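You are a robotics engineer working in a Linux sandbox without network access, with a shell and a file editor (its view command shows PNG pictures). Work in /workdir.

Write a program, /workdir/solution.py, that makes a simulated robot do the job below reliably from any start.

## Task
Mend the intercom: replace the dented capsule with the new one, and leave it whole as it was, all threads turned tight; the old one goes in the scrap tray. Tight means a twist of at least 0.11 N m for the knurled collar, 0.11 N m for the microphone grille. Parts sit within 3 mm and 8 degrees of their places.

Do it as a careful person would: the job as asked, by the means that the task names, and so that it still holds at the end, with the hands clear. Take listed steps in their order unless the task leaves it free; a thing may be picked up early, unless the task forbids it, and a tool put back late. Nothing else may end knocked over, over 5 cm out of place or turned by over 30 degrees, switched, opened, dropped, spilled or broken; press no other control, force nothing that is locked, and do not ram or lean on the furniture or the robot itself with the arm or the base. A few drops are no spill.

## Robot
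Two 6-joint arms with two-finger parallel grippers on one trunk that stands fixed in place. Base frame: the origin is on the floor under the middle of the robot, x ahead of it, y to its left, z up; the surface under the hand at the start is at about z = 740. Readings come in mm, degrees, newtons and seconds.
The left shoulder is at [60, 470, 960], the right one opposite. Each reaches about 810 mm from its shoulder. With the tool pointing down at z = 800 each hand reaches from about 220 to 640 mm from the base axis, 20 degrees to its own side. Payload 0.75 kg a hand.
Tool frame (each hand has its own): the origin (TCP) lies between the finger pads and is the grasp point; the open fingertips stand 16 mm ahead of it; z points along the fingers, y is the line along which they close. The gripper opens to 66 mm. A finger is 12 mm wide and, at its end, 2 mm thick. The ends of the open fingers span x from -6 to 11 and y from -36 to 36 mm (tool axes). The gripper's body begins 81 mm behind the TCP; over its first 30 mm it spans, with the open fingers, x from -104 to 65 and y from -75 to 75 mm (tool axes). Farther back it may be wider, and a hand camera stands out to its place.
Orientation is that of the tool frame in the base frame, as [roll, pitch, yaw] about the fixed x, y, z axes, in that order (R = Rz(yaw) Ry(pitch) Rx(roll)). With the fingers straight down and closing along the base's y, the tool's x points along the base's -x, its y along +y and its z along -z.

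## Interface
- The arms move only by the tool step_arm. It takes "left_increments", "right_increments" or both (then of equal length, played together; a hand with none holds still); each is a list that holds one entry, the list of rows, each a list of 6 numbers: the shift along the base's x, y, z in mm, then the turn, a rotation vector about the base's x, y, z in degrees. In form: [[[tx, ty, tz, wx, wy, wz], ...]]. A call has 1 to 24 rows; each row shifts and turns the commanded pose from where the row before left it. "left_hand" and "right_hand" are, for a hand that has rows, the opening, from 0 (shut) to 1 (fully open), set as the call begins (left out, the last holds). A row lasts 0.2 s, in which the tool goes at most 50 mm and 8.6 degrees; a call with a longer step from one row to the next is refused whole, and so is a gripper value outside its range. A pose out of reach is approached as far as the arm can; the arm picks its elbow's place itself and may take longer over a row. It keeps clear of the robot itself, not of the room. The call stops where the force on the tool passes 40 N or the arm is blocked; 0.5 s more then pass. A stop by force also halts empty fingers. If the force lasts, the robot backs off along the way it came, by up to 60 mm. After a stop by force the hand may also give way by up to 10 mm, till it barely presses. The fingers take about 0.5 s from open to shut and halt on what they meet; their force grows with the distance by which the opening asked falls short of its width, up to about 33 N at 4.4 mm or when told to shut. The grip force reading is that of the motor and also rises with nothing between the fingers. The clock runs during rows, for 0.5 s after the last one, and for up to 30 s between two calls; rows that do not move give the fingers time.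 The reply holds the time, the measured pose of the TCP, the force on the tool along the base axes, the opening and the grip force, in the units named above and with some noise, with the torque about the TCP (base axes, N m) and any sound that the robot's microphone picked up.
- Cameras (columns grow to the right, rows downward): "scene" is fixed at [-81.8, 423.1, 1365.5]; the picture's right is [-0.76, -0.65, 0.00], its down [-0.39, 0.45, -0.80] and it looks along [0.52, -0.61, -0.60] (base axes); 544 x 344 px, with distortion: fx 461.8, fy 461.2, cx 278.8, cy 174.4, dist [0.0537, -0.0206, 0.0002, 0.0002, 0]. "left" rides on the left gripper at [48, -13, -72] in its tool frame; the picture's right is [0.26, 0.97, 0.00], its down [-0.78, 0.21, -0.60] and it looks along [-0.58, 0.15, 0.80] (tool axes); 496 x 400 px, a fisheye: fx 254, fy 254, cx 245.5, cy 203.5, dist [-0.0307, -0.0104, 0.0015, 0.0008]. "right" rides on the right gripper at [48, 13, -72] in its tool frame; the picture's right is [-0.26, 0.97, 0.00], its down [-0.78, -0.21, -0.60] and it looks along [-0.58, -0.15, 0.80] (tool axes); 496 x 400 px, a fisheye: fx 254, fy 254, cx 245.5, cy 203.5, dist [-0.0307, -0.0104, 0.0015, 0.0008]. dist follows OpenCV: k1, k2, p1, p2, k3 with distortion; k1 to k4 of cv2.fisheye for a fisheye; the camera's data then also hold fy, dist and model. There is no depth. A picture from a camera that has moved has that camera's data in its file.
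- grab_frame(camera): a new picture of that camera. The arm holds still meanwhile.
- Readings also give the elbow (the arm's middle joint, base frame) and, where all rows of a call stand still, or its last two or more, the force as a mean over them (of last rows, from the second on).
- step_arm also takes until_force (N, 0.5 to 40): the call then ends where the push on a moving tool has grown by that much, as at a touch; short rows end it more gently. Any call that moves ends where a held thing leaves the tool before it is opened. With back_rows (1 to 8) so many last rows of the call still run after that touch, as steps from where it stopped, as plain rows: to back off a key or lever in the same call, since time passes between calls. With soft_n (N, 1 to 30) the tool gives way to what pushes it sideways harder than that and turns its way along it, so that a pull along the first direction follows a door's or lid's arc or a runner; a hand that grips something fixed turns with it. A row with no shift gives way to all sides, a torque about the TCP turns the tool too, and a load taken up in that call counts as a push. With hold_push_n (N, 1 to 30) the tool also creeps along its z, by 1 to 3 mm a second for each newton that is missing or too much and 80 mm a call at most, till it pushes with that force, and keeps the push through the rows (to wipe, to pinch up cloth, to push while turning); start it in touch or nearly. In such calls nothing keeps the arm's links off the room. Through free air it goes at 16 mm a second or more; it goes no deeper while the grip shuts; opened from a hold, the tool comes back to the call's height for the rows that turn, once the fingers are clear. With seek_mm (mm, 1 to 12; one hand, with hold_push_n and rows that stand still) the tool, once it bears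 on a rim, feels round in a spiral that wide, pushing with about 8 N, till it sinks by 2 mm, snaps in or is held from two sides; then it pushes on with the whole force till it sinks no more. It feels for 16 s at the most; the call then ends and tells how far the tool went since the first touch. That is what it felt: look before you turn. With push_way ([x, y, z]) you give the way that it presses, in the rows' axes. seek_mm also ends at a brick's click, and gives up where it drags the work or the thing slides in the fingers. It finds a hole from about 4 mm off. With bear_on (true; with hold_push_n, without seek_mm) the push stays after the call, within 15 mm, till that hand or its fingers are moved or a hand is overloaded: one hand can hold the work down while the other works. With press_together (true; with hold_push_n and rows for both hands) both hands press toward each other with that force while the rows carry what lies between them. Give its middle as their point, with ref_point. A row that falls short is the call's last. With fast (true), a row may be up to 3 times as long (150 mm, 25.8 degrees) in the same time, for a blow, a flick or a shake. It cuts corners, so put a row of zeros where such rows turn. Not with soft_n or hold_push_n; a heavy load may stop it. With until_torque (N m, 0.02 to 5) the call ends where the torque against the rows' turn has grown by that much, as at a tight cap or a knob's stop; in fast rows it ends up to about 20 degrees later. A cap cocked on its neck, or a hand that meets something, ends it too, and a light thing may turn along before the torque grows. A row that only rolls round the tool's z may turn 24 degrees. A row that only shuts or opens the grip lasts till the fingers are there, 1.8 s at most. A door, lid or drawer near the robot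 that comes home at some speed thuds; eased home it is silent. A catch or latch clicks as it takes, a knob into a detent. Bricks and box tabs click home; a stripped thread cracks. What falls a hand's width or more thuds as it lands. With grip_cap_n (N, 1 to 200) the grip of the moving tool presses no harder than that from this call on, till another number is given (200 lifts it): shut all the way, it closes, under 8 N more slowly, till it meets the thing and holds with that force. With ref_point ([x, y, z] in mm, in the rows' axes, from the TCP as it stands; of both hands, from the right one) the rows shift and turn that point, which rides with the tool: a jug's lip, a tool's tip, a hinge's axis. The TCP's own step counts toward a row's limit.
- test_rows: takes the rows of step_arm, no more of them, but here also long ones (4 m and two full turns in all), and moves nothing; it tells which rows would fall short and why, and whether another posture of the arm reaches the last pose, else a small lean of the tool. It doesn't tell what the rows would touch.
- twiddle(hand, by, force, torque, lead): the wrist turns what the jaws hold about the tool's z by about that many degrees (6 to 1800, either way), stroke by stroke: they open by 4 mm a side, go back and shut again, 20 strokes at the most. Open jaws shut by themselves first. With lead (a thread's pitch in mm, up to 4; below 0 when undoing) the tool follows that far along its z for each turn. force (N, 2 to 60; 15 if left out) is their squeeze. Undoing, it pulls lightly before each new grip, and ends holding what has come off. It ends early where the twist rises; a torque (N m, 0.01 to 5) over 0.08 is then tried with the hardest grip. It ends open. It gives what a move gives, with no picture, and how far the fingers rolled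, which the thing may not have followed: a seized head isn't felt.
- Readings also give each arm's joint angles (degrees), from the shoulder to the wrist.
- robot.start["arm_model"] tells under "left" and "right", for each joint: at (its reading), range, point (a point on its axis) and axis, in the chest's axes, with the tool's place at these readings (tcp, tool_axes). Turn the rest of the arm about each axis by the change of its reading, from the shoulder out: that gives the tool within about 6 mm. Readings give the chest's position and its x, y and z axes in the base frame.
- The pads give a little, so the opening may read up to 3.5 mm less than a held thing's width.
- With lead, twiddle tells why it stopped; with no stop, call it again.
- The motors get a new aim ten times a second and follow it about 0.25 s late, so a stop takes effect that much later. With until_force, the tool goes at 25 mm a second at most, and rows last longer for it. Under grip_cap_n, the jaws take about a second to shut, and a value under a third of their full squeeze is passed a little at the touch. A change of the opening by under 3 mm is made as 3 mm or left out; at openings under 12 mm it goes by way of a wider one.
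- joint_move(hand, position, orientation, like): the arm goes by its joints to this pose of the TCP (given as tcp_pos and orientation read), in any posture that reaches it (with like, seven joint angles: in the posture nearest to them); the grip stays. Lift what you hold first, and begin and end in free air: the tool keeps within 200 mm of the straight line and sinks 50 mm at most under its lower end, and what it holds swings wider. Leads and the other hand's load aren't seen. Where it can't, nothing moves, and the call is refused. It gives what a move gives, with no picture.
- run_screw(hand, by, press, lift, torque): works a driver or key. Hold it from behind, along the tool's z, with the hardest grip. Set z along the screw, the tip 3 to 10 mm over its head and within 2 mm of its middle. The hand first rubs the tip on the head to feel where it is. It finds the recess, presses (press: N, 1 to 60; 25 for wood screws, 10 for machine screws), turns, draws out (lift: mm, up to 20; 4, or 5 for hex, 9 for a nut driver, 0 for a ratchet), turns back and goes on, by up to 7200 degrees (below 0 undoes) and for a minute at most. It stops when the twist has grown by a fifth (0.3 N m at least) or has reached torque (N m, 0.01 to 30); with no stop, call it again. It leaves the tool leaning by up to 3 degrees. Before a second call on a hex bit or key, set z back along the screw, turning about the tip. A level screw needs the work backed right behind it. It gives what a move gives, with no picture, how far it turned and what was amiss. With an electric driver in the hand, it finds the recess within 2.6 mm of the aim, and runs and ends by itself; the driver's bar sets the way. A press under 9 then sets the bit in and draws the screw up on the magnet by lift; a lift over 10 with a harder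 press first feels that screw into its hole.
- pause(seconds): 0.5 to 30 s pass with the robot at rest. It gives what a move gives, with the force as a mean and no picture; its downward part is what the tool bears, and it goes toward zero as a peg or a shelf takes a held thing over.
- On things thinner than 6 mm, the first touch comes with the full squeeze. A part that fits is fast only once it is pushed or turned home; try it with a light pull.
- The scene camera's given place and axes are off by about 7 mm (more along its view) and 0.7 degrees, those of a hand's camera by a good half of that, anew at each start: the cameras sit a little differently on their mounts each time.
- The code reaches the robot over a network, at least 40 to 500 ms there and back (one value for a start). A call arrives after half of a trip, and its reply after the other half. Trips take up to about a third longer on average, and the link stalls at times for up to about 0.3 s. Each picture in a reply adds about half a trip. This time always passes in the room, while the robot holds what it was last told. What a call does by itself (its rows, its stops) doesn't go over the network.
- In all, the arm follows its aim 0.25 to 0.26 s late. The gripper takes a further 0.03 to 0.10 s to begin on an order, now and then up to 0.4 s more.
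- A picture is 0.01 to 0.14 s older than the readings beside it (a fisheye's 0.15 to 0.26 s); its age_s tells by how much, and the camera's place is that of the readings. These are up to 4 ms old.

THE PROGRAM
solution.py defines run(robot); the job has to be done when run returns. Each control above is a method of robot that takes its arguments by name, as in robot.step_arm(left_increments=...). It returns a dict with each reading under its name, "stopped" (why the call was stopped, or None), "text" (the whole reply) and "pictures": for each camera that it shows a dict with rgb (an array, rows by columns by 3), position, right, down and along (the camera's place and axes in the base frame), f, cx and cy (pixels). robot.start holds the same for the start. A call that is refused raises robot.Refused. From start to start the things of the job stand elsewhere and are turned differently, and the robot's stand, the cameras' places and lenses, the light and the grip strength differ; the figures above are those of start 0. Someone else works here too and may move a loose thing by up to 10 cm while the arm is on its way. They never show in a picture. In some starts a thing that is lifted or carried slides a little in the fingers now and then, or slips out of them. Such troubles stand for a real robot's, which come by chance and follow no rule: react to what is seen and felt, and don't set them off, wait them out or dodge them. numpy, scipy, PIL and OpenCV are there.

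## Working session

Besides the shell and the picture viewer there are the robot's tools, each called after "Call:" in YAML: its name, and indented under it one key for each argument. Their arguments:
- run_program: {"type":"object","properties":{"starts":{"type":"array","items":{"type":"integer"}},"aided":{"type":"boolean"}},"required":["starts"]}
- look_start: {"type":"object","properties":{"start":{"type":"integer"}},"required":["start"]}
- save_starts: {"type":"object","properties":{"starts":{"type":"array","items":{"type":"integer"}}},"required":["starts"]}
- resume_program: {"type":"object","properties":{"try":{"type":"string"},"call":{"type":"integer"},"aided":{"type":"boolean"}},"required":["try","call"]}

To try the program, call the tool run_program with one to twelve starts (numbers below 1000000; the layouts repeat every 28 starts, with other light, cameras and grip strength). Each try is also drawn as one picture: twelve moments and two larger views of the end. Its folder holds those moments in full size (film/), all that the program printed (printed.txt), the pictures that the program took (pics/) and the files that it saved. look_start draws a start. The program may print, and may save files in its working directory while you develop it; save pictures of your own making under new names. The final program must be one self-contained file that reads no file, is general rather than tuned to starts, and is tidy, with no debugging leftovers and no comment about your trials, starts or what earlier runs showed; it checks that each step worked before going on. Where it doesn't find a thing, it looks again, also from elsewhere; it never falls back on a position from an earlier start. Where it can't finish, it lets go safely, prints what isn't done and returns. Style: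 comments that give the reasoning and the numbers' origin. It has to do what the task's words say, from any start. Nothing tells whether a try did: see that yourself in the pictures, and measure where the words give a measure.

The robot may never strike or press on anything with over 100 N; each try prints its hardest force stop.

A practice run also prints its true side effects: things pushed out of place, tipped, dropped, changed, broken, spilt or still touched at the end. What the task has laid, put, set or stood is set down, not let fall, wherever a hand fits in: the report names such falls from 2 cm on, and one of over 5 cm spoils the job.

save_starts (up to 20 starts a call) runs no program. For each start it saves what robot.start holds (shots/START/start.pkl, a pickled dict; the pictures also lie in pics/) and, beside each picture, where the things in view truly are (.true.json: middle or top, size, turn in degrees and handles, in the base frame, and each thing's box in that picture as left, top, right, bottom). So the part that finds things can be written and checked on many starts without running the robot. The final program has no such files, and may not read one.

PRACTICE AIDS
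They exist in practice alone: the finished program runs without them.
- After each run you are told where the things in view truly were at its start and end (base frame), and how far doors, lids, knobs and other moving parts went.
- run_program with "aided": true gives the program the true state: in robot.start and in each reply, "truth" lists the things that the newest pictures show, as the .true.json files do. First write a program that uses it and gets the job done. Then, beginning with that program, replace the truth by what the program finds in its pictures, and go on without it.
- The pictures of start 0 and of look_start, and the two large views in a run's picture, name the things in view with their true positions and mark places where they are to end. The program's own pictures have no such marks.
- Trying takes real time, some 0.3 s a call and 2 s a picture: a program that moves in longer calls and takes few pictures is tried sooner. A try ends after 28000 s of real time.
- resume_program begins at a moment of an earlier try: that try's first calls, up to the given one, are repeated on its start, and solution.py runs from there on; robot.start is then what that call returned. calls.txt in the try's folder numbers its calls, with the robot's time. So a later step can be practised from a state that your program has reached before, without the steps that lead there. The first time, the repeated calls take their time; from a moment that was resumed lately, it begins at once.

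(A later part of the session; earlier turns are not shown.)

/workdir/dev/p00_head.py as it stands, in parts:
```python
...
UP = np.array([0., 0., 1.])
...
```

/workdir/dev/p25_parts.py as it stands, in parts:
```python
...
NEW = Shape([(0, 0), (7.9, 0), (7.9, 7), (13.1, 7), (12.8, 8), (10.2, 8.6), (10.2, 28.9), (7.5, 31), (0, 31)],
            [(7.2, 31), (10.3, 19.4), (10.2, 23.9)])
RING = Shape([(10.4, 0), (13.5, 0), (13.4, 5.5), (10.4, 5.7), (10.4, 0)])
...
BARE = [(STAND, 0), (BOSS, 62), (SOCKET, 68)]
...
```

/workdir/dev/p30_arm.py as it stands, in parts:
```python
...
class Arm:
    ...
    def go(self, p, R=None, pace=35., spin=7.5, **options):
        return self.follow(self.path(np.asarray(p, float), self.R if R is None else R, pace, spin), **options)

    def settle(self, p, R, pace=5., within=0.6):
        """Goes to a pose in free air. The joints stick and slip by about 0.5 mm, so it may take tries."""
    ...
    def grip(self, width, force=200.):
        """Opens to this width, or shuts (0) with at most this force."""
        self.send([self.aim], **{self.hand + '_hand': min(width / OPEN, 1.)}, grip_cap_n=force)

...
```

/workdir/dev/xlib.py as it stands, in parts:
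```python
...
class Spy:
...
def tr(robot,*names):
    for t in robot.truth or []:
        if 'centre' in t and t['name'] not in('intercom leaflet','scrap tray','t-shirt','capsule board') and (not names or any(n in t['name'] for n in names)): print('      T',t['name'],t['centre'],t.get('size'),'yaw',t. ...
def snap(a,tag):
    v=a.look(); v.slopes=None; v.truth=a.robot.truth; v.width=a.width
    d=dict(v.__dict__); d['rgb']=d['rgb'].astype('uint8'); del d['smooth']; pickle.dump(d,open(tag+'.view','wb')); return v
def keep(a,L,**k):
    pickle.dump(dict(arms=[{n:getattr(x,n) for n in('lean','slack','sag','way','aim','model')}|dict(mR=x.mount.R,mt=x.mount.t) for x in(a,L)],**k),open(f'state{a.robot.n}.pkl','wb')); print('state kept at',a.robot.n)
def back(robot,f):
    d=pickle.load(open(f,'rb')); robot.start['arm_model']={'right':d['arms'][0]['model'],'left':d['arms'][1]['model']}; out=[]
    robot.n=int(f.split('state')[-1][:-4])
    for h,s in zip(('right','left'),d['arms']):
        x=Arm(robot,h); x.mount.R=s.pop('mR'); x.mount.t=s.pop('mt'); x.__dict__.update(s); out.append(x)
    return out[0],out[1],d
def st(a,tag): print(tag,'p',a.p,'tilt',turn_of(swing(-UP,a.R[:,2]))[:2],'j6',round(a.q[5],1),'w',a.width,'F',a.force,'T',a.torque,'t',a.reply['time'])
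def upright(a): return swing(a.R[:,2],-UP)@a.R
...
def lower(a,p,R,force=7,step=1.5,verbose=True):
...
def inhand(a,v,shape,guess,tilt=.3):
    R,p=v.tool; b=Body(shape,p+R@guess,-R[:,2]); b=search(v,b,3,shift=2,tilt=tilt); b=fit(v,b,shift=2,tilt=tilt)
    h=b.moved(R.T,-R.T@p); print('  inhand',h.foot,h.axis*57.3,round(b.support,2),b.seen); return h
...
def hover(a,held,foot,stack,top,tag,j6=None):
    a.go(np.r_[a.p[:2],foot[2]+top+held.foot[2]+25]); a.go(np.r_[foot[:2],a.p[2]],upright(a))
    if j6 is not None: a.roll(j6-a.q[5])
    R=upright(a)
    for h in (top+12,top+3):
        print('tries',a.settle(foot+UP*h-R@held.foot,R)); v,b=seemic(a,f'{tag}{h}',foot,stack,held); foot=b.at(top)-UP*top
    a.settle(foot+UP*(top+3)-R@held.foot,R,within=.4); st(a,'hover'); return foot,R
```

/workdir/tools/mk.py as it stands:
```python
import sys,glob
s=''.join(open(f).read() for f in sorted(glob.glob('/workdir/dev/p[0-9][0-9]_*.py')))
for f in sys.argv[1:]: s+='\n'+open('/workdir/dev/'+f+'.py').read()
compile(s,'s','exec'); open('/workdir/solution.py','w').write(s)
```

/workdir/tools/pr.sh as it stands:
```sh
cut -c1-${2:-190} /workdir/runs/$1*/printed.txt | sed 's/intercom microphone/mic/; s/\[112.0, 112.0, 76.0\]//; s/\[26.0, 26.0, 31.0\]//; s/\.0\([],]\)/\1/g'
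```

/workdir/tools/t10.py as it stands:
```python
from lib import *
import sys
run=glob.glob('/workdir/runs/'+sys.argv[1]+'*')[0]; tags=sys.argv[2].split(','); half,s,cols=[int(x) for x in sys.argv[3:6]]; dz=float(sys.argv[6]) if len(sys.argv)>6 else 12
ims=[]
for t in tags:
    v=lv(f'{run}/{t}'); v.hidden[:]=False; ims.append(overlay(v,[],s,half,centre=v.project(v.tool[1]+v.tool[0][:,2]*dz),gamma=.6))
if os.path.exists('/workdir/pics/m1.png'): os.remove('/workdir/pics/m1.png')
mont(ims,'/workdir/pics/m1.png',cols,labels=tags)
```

Call:
resume_program:
  try: "030_start0"
  call: 422
  aided: true

```text
start 0: the program ran to its end; ended at 787 s after 98 calls; force stops 0; side effects: none; picture: runs/033_start0/film.png
truly, at the start (base frame, mm): intercom microphone middle [346.0, -49.0, 778.0], turned -62.0 degrees; new capsule middle [436.0, -285.0, 763.0], turned -135.0 degrees; microphone grille middle [346.0, -49.0, 831.0], turned -62.0 degrees; scrap tray top [438.0, 122.0, 744.0], turned -115.0 degrees; capsule board middle [421.0, -257.0, 748.0], turned -81.0 degrees; scrap tray middle [438.0, 122.0, 751.0], turned -115.0 degrees; intercom leaflet middle [638.0, -56.0, 873.0], turned -92.0 degrees
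truly, at the end (base frame, mm): intercom microphone middle [346.0, -49.0, 778.0], turned -61.0 degrees; shock ring middle [423.0, -127.0, 743.0], turned -124.0 degrees; pop filter middle [235.0, -107.0, 751.0], turned -116.0 degrees; new capsule middle [346.0, -49.0, 825.0], turned -140.0 degrees; knurled collar middle [364.0, -146.0, 750.0], turned 159.0 degrees; microphone grille middle [300.0, -189.0, 768.0], turned -118.0 degrees; dented capsule middle [434.0, -51.0, 755.0], turned -110.0 degrees; scrap tray top [438.0, 122.0, 744.0], turned -115.0 degrees; capsule board middle [421.0, -256.0, 748.0], turned -81.0 degrees; intercom leaflet middle [638.0, -56.0, 873.0], turned -92.0 degrees; scrap tray middle [438.0, 122.0, 751.0], turned -115.0 degrees
.05 -0.11] j6 16.2 w 24.4 F [-0.56 -0.15  0.  ] T [ 0.    0.02 -0.06] t 722.4
  inhand [ 3.11 -0.44 20.04] [ -0.01  -0.01 -57.3 ] 0.65 122
      T shock ring [423.0, -128.0, 743.0] [26.0, 26.0, 6.0] yaw -124.0 tilt 0 [740.0, 746.0]
up p [ 427.  -129.8  768. ] tilt [-0.12  0.02] j6 16.5 w 24.0 F [ 2.8  1.7 -1.3] T [-0.15  0.13 -0.02] t 725.5
  inhand [ 5.96  0.34 21.21] [  4.83   0.94 -57.09] 0.61 126
      T shock ring [422.0, -129.0, 743.0] [26.0, 26.0, 6.0] yaw -124.0 tilt 0 [740.0, 746.0]
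[ 423.35 -131.86  738.8 ] 0.9791666666666666
at p [ 426.5 -131.1  756.6] tilt [-0.04  0.07] j6 15.9 w 38.0 F [-0.9  0.  -0.7] T [ 0.12 -0.04 -0.04] t 745.4
  inhand [ 3.24  0.38 17.73] [ -0.05  -0.07 -57.3 ] 0.99 159
29 p [ 426.6 -131.   756.8] tilt [-0.04  0.07] j6 15.9 w 29.0 F [-0.08 -0.3  -1.57] T [ 0.16 -0.1  -0.05] t 746.6
24 p [ 426.5 -131.1  757. ] tilt [-0.13  0.02] j6 16.0 w 24.2 F [-0.44 -0.25 -1.43] T [ 0.16 -0.15 -0.03] t 748.2
wait p [ 426.5 -131.1  757.3] tilt [-0.13  0.02] j6 16.0 w 23.3 F [-0.55 -0.47 -0.8 ] T [ 0.14 -0.07 -0.02] t 750.4
  inhand [ 3.32  0.58 18.44] [  0.01  -0.02 -57.3 ] 0.59 119
      T shock ring [422.0, -129.0, 743.0] [26.0, 26.0, 6.0] yaw -124.0 tilt 0 [740.0, 746.0]
up p [ 426.9 -130.5  770. ] tilt [ 0.04 -0.11] j6 15.9 w 23.0 F [ 4.9  4.  -0.6] T [-0.09  0.11 -0.03] t 753.5
  inhand [ 5.35  0.2  22.59] [  4.01   1.25 -57.15] 0.63 121
      T shock ring [423.0, -129.0, 743.0] [26.0, 26.0, 6.0] yaw -124.0 tilt 0 [740.0, 746.0]
[ 424.29 -132.03  739.16] 0.986013986013986
at p [ 427.3 -130.1  757.1] tilt [ 0.09 -0.2 ] j6 16.0 w 38.0 F [ 0.4  0.2 -0.6] T [ 0.04 -0.01  0.02] t 769.5
  inhand [ 3.91 -0.73 17.9 ] [ -0.09  -0.08 -57.3 ] 0.97 159
29 p [ 427.4 -130.1  757.2] tilt [ 0.09 -0.2 ] j6 16.0 w 29.0 F [-0.44 -0.08 -1.01] T [ 0.13 -0.07 -0.01] t 770.7
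23 p [ 427.4 -130.   757.4] tilt [ 0.09 -0.2 ] j6 16.0 w 23.4 F [-0.66 -0.39 -0.36] T [ 0.09 -0.04  0.01] t 771.7
wait p [ 427.5 -129.9  757.6] tilt [ 0.09 -0.2 ] j6 16.0 w 23.2 F [-0.37 -0.52 -0.62] T [ 0.09 -0.04 -0.03] t 773.9
  inhand [ 3.56 -0.92 19.66] [ -0.02  -0.02 -57.3 ] 0.57 121
      T shock ring [423.0, -128.0, 743.0] [26.0, 26.0, 6.0] yaw -124.0 tilt 0 [740.0, 746.0]
up p [ 428.  -129.5  769.9] tilt [ 0.26 -0.34] j6 15.9 w 22.7 F [ 3.2  2.4 -1.6] T [-0.01  0.07  0.01] t 777.0
  inhand [ 6.9   1.61 16.15] [  3.07   0.18 -57.22] 0.4 121
      T shock ring [423.0, -128.0, 743.0] [26.0, 26.0, 6.0] yaw -124.0 tilt 0 [740.0, 746.0]
[ 424.21 -130.67  739.11] 0.9857142857142858
```

```bash
cd /workdir; tools/pr.sh 033 130 | head -60
```

```text
at p [ 426.6 -130.7  756.5] tilt [ 0.13 -0.07] j6 15.9 w 40.2 F [-0.4 -0.2 -0.5] T [ 0.04 -0.04 -0.04] t 660.0
  inhand [ 3.88 -0.75 17.24] [ -0.01  -0.06 -57.3 ] 0.99 159
29 p [ 426.7 -130.6  756.6] tilt [ 0.13 -0.07] j6 15.9 w 29.2 F [-0.3  -0.02 -0.7 ] T [ 0.07 -0.05 -0.02] t 661.3
25.5 p [ 426.8 -130.6  756.7] tilt [ 0.13 -0.07] j6 15.9 w 25.4 F [-0.84 -0.18 -1.06] T [ 0.1  -0.03 -0.05] t 662.1
wait p [ 426.9 -130.6  756.8] tilt [ 0.13 -0.07] j6 15.9 w 25.4 F [-0.44 -0.26 -0.95] T [ 0.05 -0.07 -0.04] t 663.7
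  inhand [ 3.62 -0.42 18.79] [ -0.    -0.06 -57.3 ] 0.94 127
      T shock ring [421, -129, 743] [26, 26, 6] yaw -122.0 tilt 0 [740, 746]
up p [ 427.5 -129.8  770.5] tilt [ 0.4  -0.39] j6 16.0 w 25.2 F [ 2.3  1.1 -1.3] T [ 0.06 -0.05 -0.04] t 666.8
  inhand [ 6.25  2.23 16.26] [  1.73  -0.9  -57.27] 0.36 126
      T shock ring [423, -128, 743] [26, 26, 6] yaw -124.0 tilt 0 [740, 746]
[ 424.81 -131.09  738.88] 0.9928057553956835
at p [ 428.5 -129.5  757.1] tilt [-0.09 -0.07] j6 15.9 w 38.2 F [ 3.5  3.6 -0.3] T [-0.11  0.15  0.  ] t 685.1
  inhand [ 4.4   0.31 17.9 ] [ -0.08  -0.08 -57.3 ] 0.96 161
29 p [ 428.4 -129.5  757. ] tilt [-0.09 -0.07] j6 15.9 w 29.2 F [ 2.92  2.79 -0.5 ] T [-0.08  0.11  0.01] t 686.3
25 p [ 428.4 -129.6  757. ] tilt [-0.09 -0.07] j6 15.9 w 25.0 F [ 2.68  2.37 -0.66] T [-0.09  0.12 -0.03] t 687.8
wait p [ 428.3 -129.6  757. ] tilt [-0.09 -0.07] j6 15.9 w 25.3 F [ 2.41  2.09 -0.41] T [-0.09  0.1  -0.02] t 689.4
  inhand [ 4.   -0.32 18.56] [ -0.03  -0.08 -57.3 ] 0.97 128
      T shock ring [423, -128, 743] [26, 26, 6] yaw -124.0 tilt 0 [740, 746]
up p [ 427.8 -130.1  767.4] tilt [-0.14  0.02] j6 15.8 w 25.0 F [ 1.1  0.8 -1.9] T [ 0.11 -0.08 -0.03] t 692.5
  inhand [ 5.74  0.67 20.72] [  4.99   1.36 -57.07] 0.6 131
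      T shock ring [423, -128, 743] [26, 26, 6] yaw -124.0 tilt 0 [740, 746]
[ 424.34 -131.67  738.78] 0.9928571428571429
at p [ 427.2 -129.5  757.3] tilt [ 0.01 -0.02] j6 16.2 w 38.0 F [0.9 1.1 0.2] T [-0.13  0.12 -0.01] t 718.3
  inhand [ 3.58 -0.71 18.18] [ -0.07  -0.09 -57.3 ] 0.97 159
29 p [ 427.3 -129.4  757.4] tilt [ 0.05 -0.11] j6 16.3 w 29.0 F [-0.25 -0.03 -0.63] T [ 0.03  0.02 -0.02] t 719.7
24.5 p [ 427.4 -129.4  757.4] tilt [ 0.05 -0.11] j6 16.3 w 24.2 F [-0.83 -0.38 -0.41] T [ 0.03  0.01 -0.04] t 720.8
wait p [ 427.5 -129.4  757.5] tilt [ 0.05 -0.11] j6 16.2 w 24.4 F [-0.56 -0.15  0.  ] T [ 0.    0.02 -0.06] t 722.4
  inhand [ 3.11 -0.44 20.04] [ -0.01  -0.01 -57.3 ] 0.65 122
      T shock ring [423, -128, 743] [26, 26, 6] yaw -124.0 tilt 0 [740, 746]
up p [ 427.  -129.8  768. ] tilt [-0.12  0.02] j6 16.5 w 24.0 F [ 2.8  1.7 -1.3] T [-0.15  0.13 -0.02] t 725.5
  inhand [ 5.96  0.34 21.21] [  4.83   0.94 -57.09] 0.61 126
      T shock ring [422, -129, 743] [26, 26, 6] yaw -124.0 tilt 0 [740, 746]
[ 423.35 -131.86  738.8 ] 0.9791666666666666
at p [ 426.5 -131.1  756.6] tilt [-0.04  0.07] j6 15.9 w 38.0 F [-0.9  0.  -0.7] T [ 0.12 -0.04 -0.04] t 745.4
  inhand [ 3.24  0.38 17.73] [ -0.05  -0.07 -57.3 ] 0.99 159
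29 p [ 426.6 -131.   756.8] tilt [-0.04  0.07] j6 15.9 w 29.0 F [-0.08 -0.3  -1.57] T [ 0.16 -0.1  -0.05] t 746.6
24 p [ 426.5 -131.1  757. ] tilt [-0.13  0.02] j6 16.0 w 24.2 F [-0.44 -0.25 -1.43] T [ 0.16 -0.15 -0.03] t 748.2
wait p [ 426.5 -131.1  757.3] tilt [-0.13  0.02] j6 16.0 w 23.3 F [-0.55 -0.47 -0.8 ] T [ 0.14 -0.07 -0.02] t 750.4
  inhand [ 3.32  0.58 18.44] [  0.01  -0.02 -57.3 ] 0.59 119
      T shock ring [422, -129, 743] [26, 26, 6] yaw -124.0 tilt 0 [740, 746]
up p [ 426.9 -130.5  770. ] tilt [ 0.04 -0.11] j6 15.9 w 23.0 F [ 4.9  4.  -0.6] T [-0.09  0.11 -0.03] t 753.5
  inhand [ 5.35  0.2  22.59] [  4.01   1.25 -57.15] 0.63 121
      T shock ring [423, -129, 743] [26, 26, 6] yaw -124.0 tilt 0 [740, 746]
[ 424.29 -132.03  739.16] 0.986013986013986
at p [ 427.3 -130.1  757.1] tilt [ 0.09 -0.2 ] j6 16.0 w 38.0 F [ 0.4  0.2 -0.6] T [ 0.04 -0.01  0.02] t 769.5
  inhand [ 3.91 -0.73 17.9 ] [ -0.09  -0.08 -57.3 ] 0.97 159
29 p [ 427.4 -130.1  757.2] tilt [ 0.09 -0.2 ] j6 16.0 w 29.0 F [-0.44 -0.08 -1.01] T [ 0.13 -0.07 -0.01] t 770.7
23 p [ 427.4 -130.   757.4] tilt [ 0.09 -0.2 ] j6 16.0 w 23.4 F [-0.66 -0.39 -0.36] T [ 0.09 -0.04  0.01] t 771.7
wait p [ 427.5 -129.9  757.6] tilt [ 0.09 -0.2 ] j6 16.0 w 23.2 F [-0.37 -0.52 -0.62] T [ 0.09 -0.04 -0.03] t 773.9
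  inhand [ 3.56 -0.92 19.66] [ -0.02  -0.02 -57.3 ] 0.57 121
      T shock ring [423, -128, 743] [26, 26, 6] yaw -124.0 tilt 0 [740, 746]
up p [ 428.  -129.5  769.9] tilt [ 0.26 -0.34] j6 15.9 w 22.7 F [ 3.2  2.4 -1.6] T [-0.01  0.07  0.01] t 777.0
  inhand [ 6.9   1.61 16.15] [  3.07   0.18 -57.22] 0.4 121
      T shock ring [423, -128, 743] [26, 26, 6] yaw -124.0 tilt 0 [740, 746]
[ 424.21 -130.67  739.11] 0.9857142857142858
```

```bash
cd /workdir
cat > dev/x9.py <<'E'
def run(robot):
    robot=Spy(robot); a,L,d=back(robot,'/workdir/runs/030_start0/state422.pkl'); foot=d['foot']
    c=np.array([423.6,-132.8,739]); R=upright(a); g=np.array([4,11.3,18.5])
    a.go(a.p+UP*15); a.grip(13); a.settle(c+UP*9-R@g,R); a.settle(c-R@g,R); st(a,'at'); v=snap(a,'a0'); inhand(a,v,RING,g)
    a.grip(0,6); st(a,'shut'); v=snap(a,'a1'); inhand(a,v,RING,g,3); tr(robot,'ring')
    a.go(a.p+UP*40); st(a,'up'); v=snap(a,'a2'); held=inhand(a,v,RING,g,3); tr(robot,'ring')
    if held.support<.6: return
    foot,R=hover(a,held,foot,BARE+[(NEW,69)],100,'b'); keep(a,L,foot=foot,held=held.foot); v=snap(a,'c0'); inhand(a,v,RING,held.foot,3); tr(robot,'ring','inter')
    print(lower(a,foot+UP*94-R@held.foot,R,step=1.,force=2)); v=snap(a,f'c1'); inhand(a,v,RING,held.foot,6); tr(robot,'ring')
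    a.grip(12); snap(a,'c2'); tr(robot,'ring'); a.go(a.p+UP*30); snap(a,'c3'); tr(robot,'ring','inter'); keep(a,L,foot=foot)
E
python3 tools/mk.py xlib x9
```

```text
(no output)
```

Call:
resume_program:
  try: "030_start0"
  call: 422
  aided: true

```text
start 0: the program crashed; ended at 673 s after 12 calls; force stops 0; side effects: wj shock ring is still touched; picture: runs/034_start0/film.png
truly, at the start (base frame, mm): intercom microphone middle [346.0, -49.0, 778.0], turned -62.0 degrees; new capsule middle [436.0, -285.0, 763.0], turned -135.0 degrees; microphone grille middle [346.0, -49.0, 831.0], turned -62.0 degrees; scrap tray top [438.0, 122.0, 744.0], turned -115.0 degrees; capsule board middle [421.0, -257.0, 748.0], turned -81.0 degrees; scrap tray middle [438.0, 122.0, 751.0], turned -115.0 degrees; intercom leaflet middle [638.0, -56.0, 873.0], turned -92.0 degrees
truly, at the end (base frame, mm): intercom microphone middle [346.0, -49.0, 778.0], turned -61.0 degrees; shock ring middle [424.0, -129.0, 783.0], turned -123.0 degrees; pop filter middle [235.0, -107.0, 751.0], turned -116.0 degrees; new capsule middle [346.0, -49.0, 825.0], turned -140.0 degrees; knurled collar middle [364.0, -146.0, 750.0], turned 159.0 degrees; microphone grille middle [300.0, -189.0, 768.0], turned -118.0 degrees; dented capsule middle [434.0, -51.0, 755.0], turned -110.0 degrees; scrap tray top [438.0, 122.0, 744.0], turned -115.0 degrees; capsule board middle [421.0, -256.0, 748.0], turned -81.0 degrees; intercom leaflet middle [638.0, -56.0, 873.0], turned -92.0 degrees; scrap tray middle [438.0, 122.0, 751.0], turned -115.0 degrees
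at p [ 432.5 -141.4  758.1] tilt [ 0.   -0.02] j6 14.6 w 13.2 F [-1.5 -0.9  0.1] T [ 0.07 -0.01  0.01] t 669.2
  inhand [ 4.51 11.77 18.84] [  0.03  -0.03 -57.3 ] 0.97 121
shut p [ 432.6 -141.2  758.2] tilt [0.09 0.02] j6 14.4 w 2.4 F [-0.68 -0.82 -0.27] T [0.   0.02 0.  ] t 670.7
  inhand [ 2.8   7.56 17.81] [  0.34  -0.03 -57.3 ] 0.19 75
      T shock ring [424.0, -129.0, 744.0] [26.0, 26.0, 6.0] yaw -122.0 tilt 0 [740.0, 747.0]
up p [ 432.1 -140.8  797.6] tilt [0.04 0.11] j6 14.5 w 2.4 F [-0.8 -0.7 -1. ] T [ 0.14 -0.16  0.01] t 672.5
  inhand [ 2.61  5.82 18.  ] [ -0.19  -0.61 -57.3 ] 0.2 75
      T shock ring [424.0, -129.0, 783.0] [26.0, 26.0, 6.0] yaw -123.0 tilt 0 [780.0, 786.0]
Traceback (most recent call last):
  File "solution.py", line 734, in run
    if held.support<.6: return
       ^^^^^^^^^^^^
AttributeError: 'Body' object has no attribute 'support'
```

```bash
cd /workdir; tools/pr.sh 034 130 | head -12; python3 tools/t10.py 034 a0,a1,a2,b112,c0,c1,c2,c3 65 3 4
```

```text
at p [ 432.5 -141.4  758.1] tilt [ 0.   -0.02] j6 14.6 w 13.2 F [-1.5 -0.9  0.1] T [ 0.07 -0.01  0.01] t 669.2
  inhand [ 4.51 11.77 18.84] [  0.03  -0.03 -57.3 ] 0.97 121
shut p [ 432.6 -141.2  758.2] tilt [0.09 0.02] j6 14.4 w 2.4 F [-0.68 -0.82 -0.27] T [0.   0.02 0.  ] t 670.7
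  inhand [ 2.8   7.56 17.81] [  0.34  -0.03 -57.3 ] 0.19 75
      T shock ring [424, -129, 744] [26, 26, 6] yaw -122.0 tilt 0 [740, 747]
up p [ 432.1 -140.8  797.6] tilt [0.04 0.11] j6 14.5 w 2.4 F [-0.8 -0.7 -1. ] T [ 0.14 -0.16  0.01] t 672.5
  inhand [ 2.61  5.82 18.  ] [ -0.19  -0.61 -57.3 ] 0.2 75
      T shock ring [424, -129, 783] [26, 26, 6] yaw -123.0 tilt 0 [780, 786]
Traceback (most recent call last):
  File "/workdir/tools/t10.py", line 6, in <module>
    v=lv(f'{run}/{t}'); v.hidden[:]=False; ims.append(overlay(v,[],s,half,centre=v.project(v.tool[1]+v.tool[0][:,2]*dz),gamma=.6))
  File "/workdir/tools/lib.py", line 29, in lv
    d=pickle.load(open(f if f.endswith('.view') else f+'.view','rb')); v=View.__new__(View); v.__dict__.update(d)
                  ~~~~^^^^^^^^^^^^^^^^^^^^^^^^^^^^^^^^^^^^^^^^^^^^^^
FileNotFoundError: [Errno 2] No such file or directory: '/workdir/runs/034_start0/b112.view'
```

View /workdir/pics/m1.png

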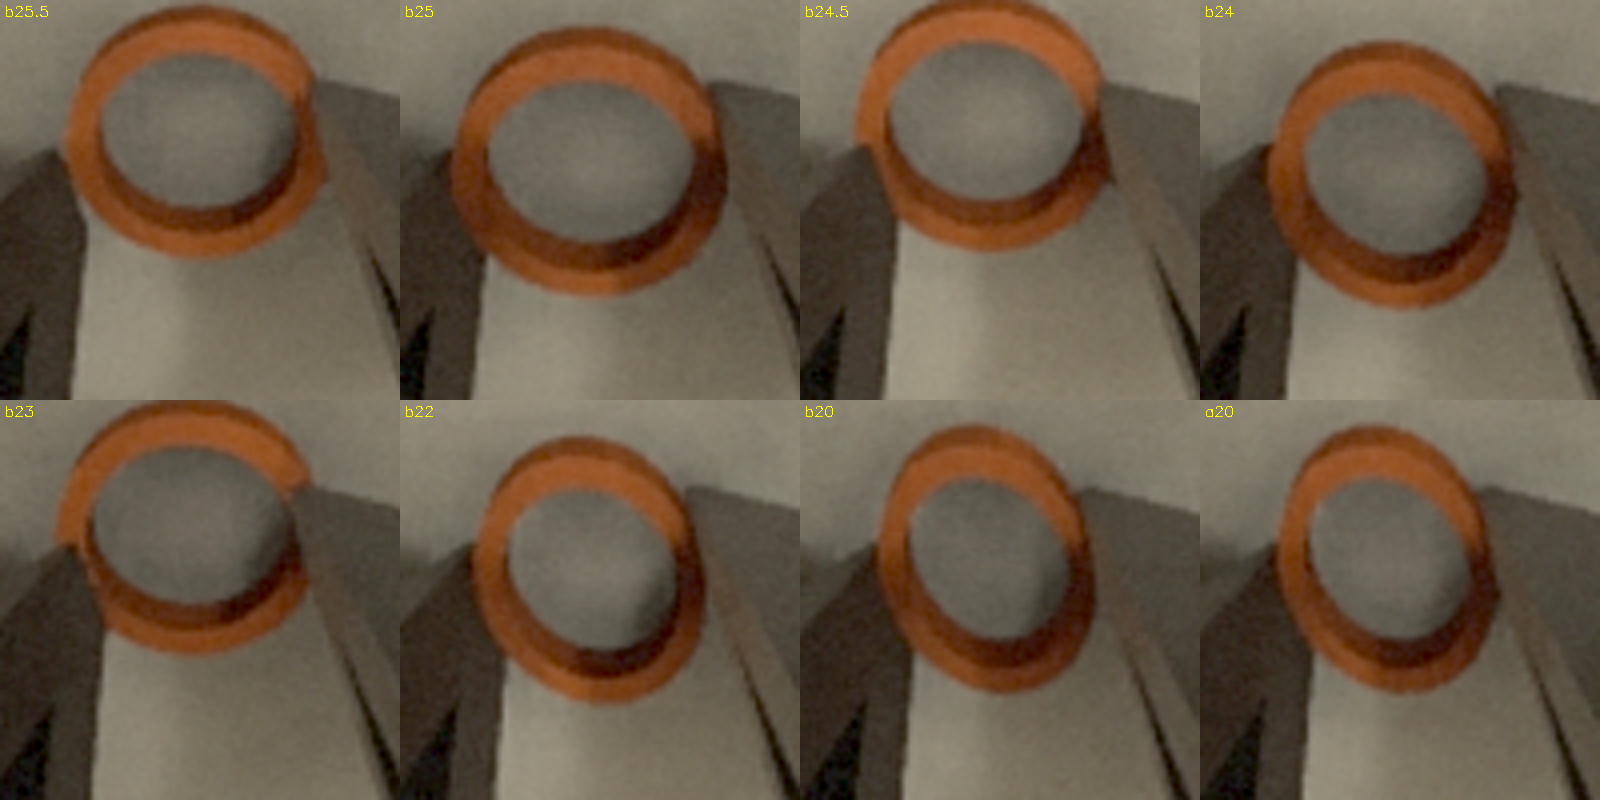

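```bash
cd /workdir; sed -i 's/^ims=\[\]$/ims=[]\nif os.path.exists("\/workdir\/pics\/m1.png"): os.remove("\/workdir\/pics\/m1.png")/' tools/t10.py; python3 tools/t10.py 034 a0,a1,a2 65 4 3
```

```text
(no output)
```

View /workdir/pics/m1.png

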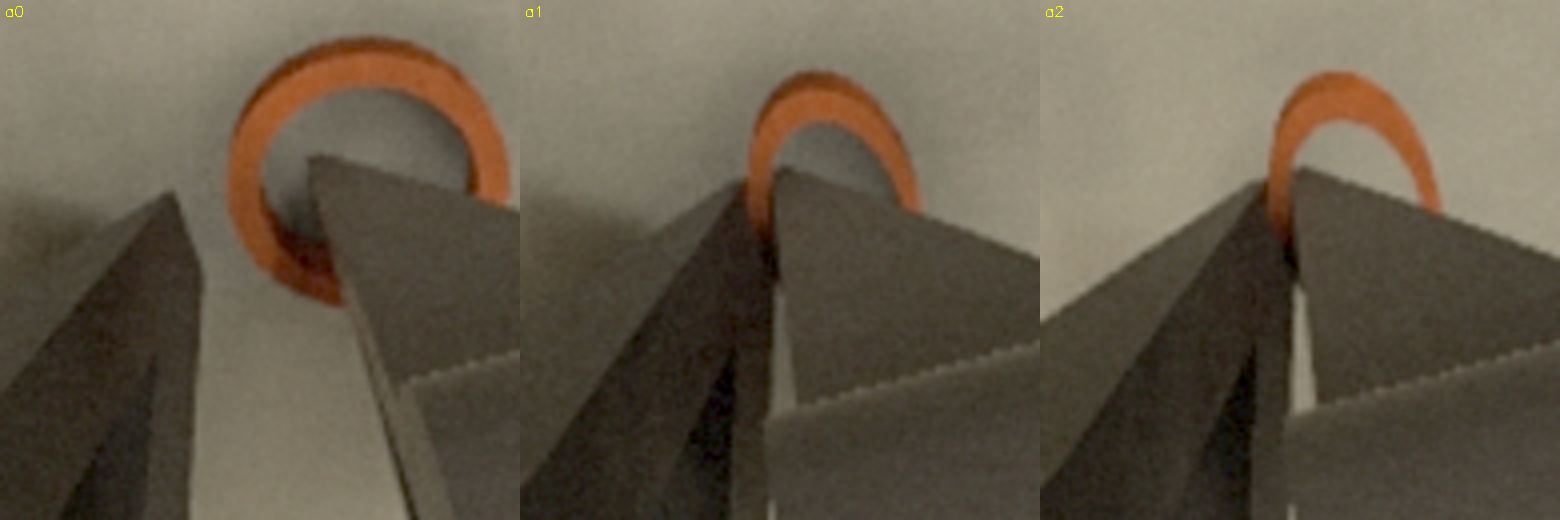

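```bash
cd /workdir; ls; ls dev tools runs | head -120
```

```text
dev
pics
runs
shots
solution.py
start0
tools
dev:
e1.py
e2.py
e3.py
e4.py
e5.py
e6.py
e7.py
e8.py
e9.py
lib0.py
lib1.py
p00_head.py
p10_view.py
p15_mount.py
p20_shape.py
p25_parts.py
p30_arm.py
x1.py
x2.py
x3.py
x4.py
x5.py
x6.py
x7.py
x8.py
x9.py
xlib.py

runs:
002_start1
004_start0
005_start0
006_start0
007_start0
008_start0
009_start0
009_start3
009_start4
010_start3
011_start2
011_start4
011_start7
012_start0
013_start0
013_start4
014_start0
015_start0
015_start4
016_start0
017_start0
018_start0
019_start0
020_start0
021_start0
022_start0
023_start0
024_start0
025_start0
026_start0
027_start0
028_start0
029_start0
030_start0
031_start0
032_start0
033_start0
034_start0

tools:
an1.py
an2.py
an3.py
an4.py
cam.py
fing.pkl
fing.py
fing2.py
fing3.py
kin.py
lib.py
mk.py
mont.py
pr.sh
prof.py
t1.py
t10.py
t2.py
t3.py
t4.py
t5.py
t6.py
t7.py
t8.py
t9.py
```

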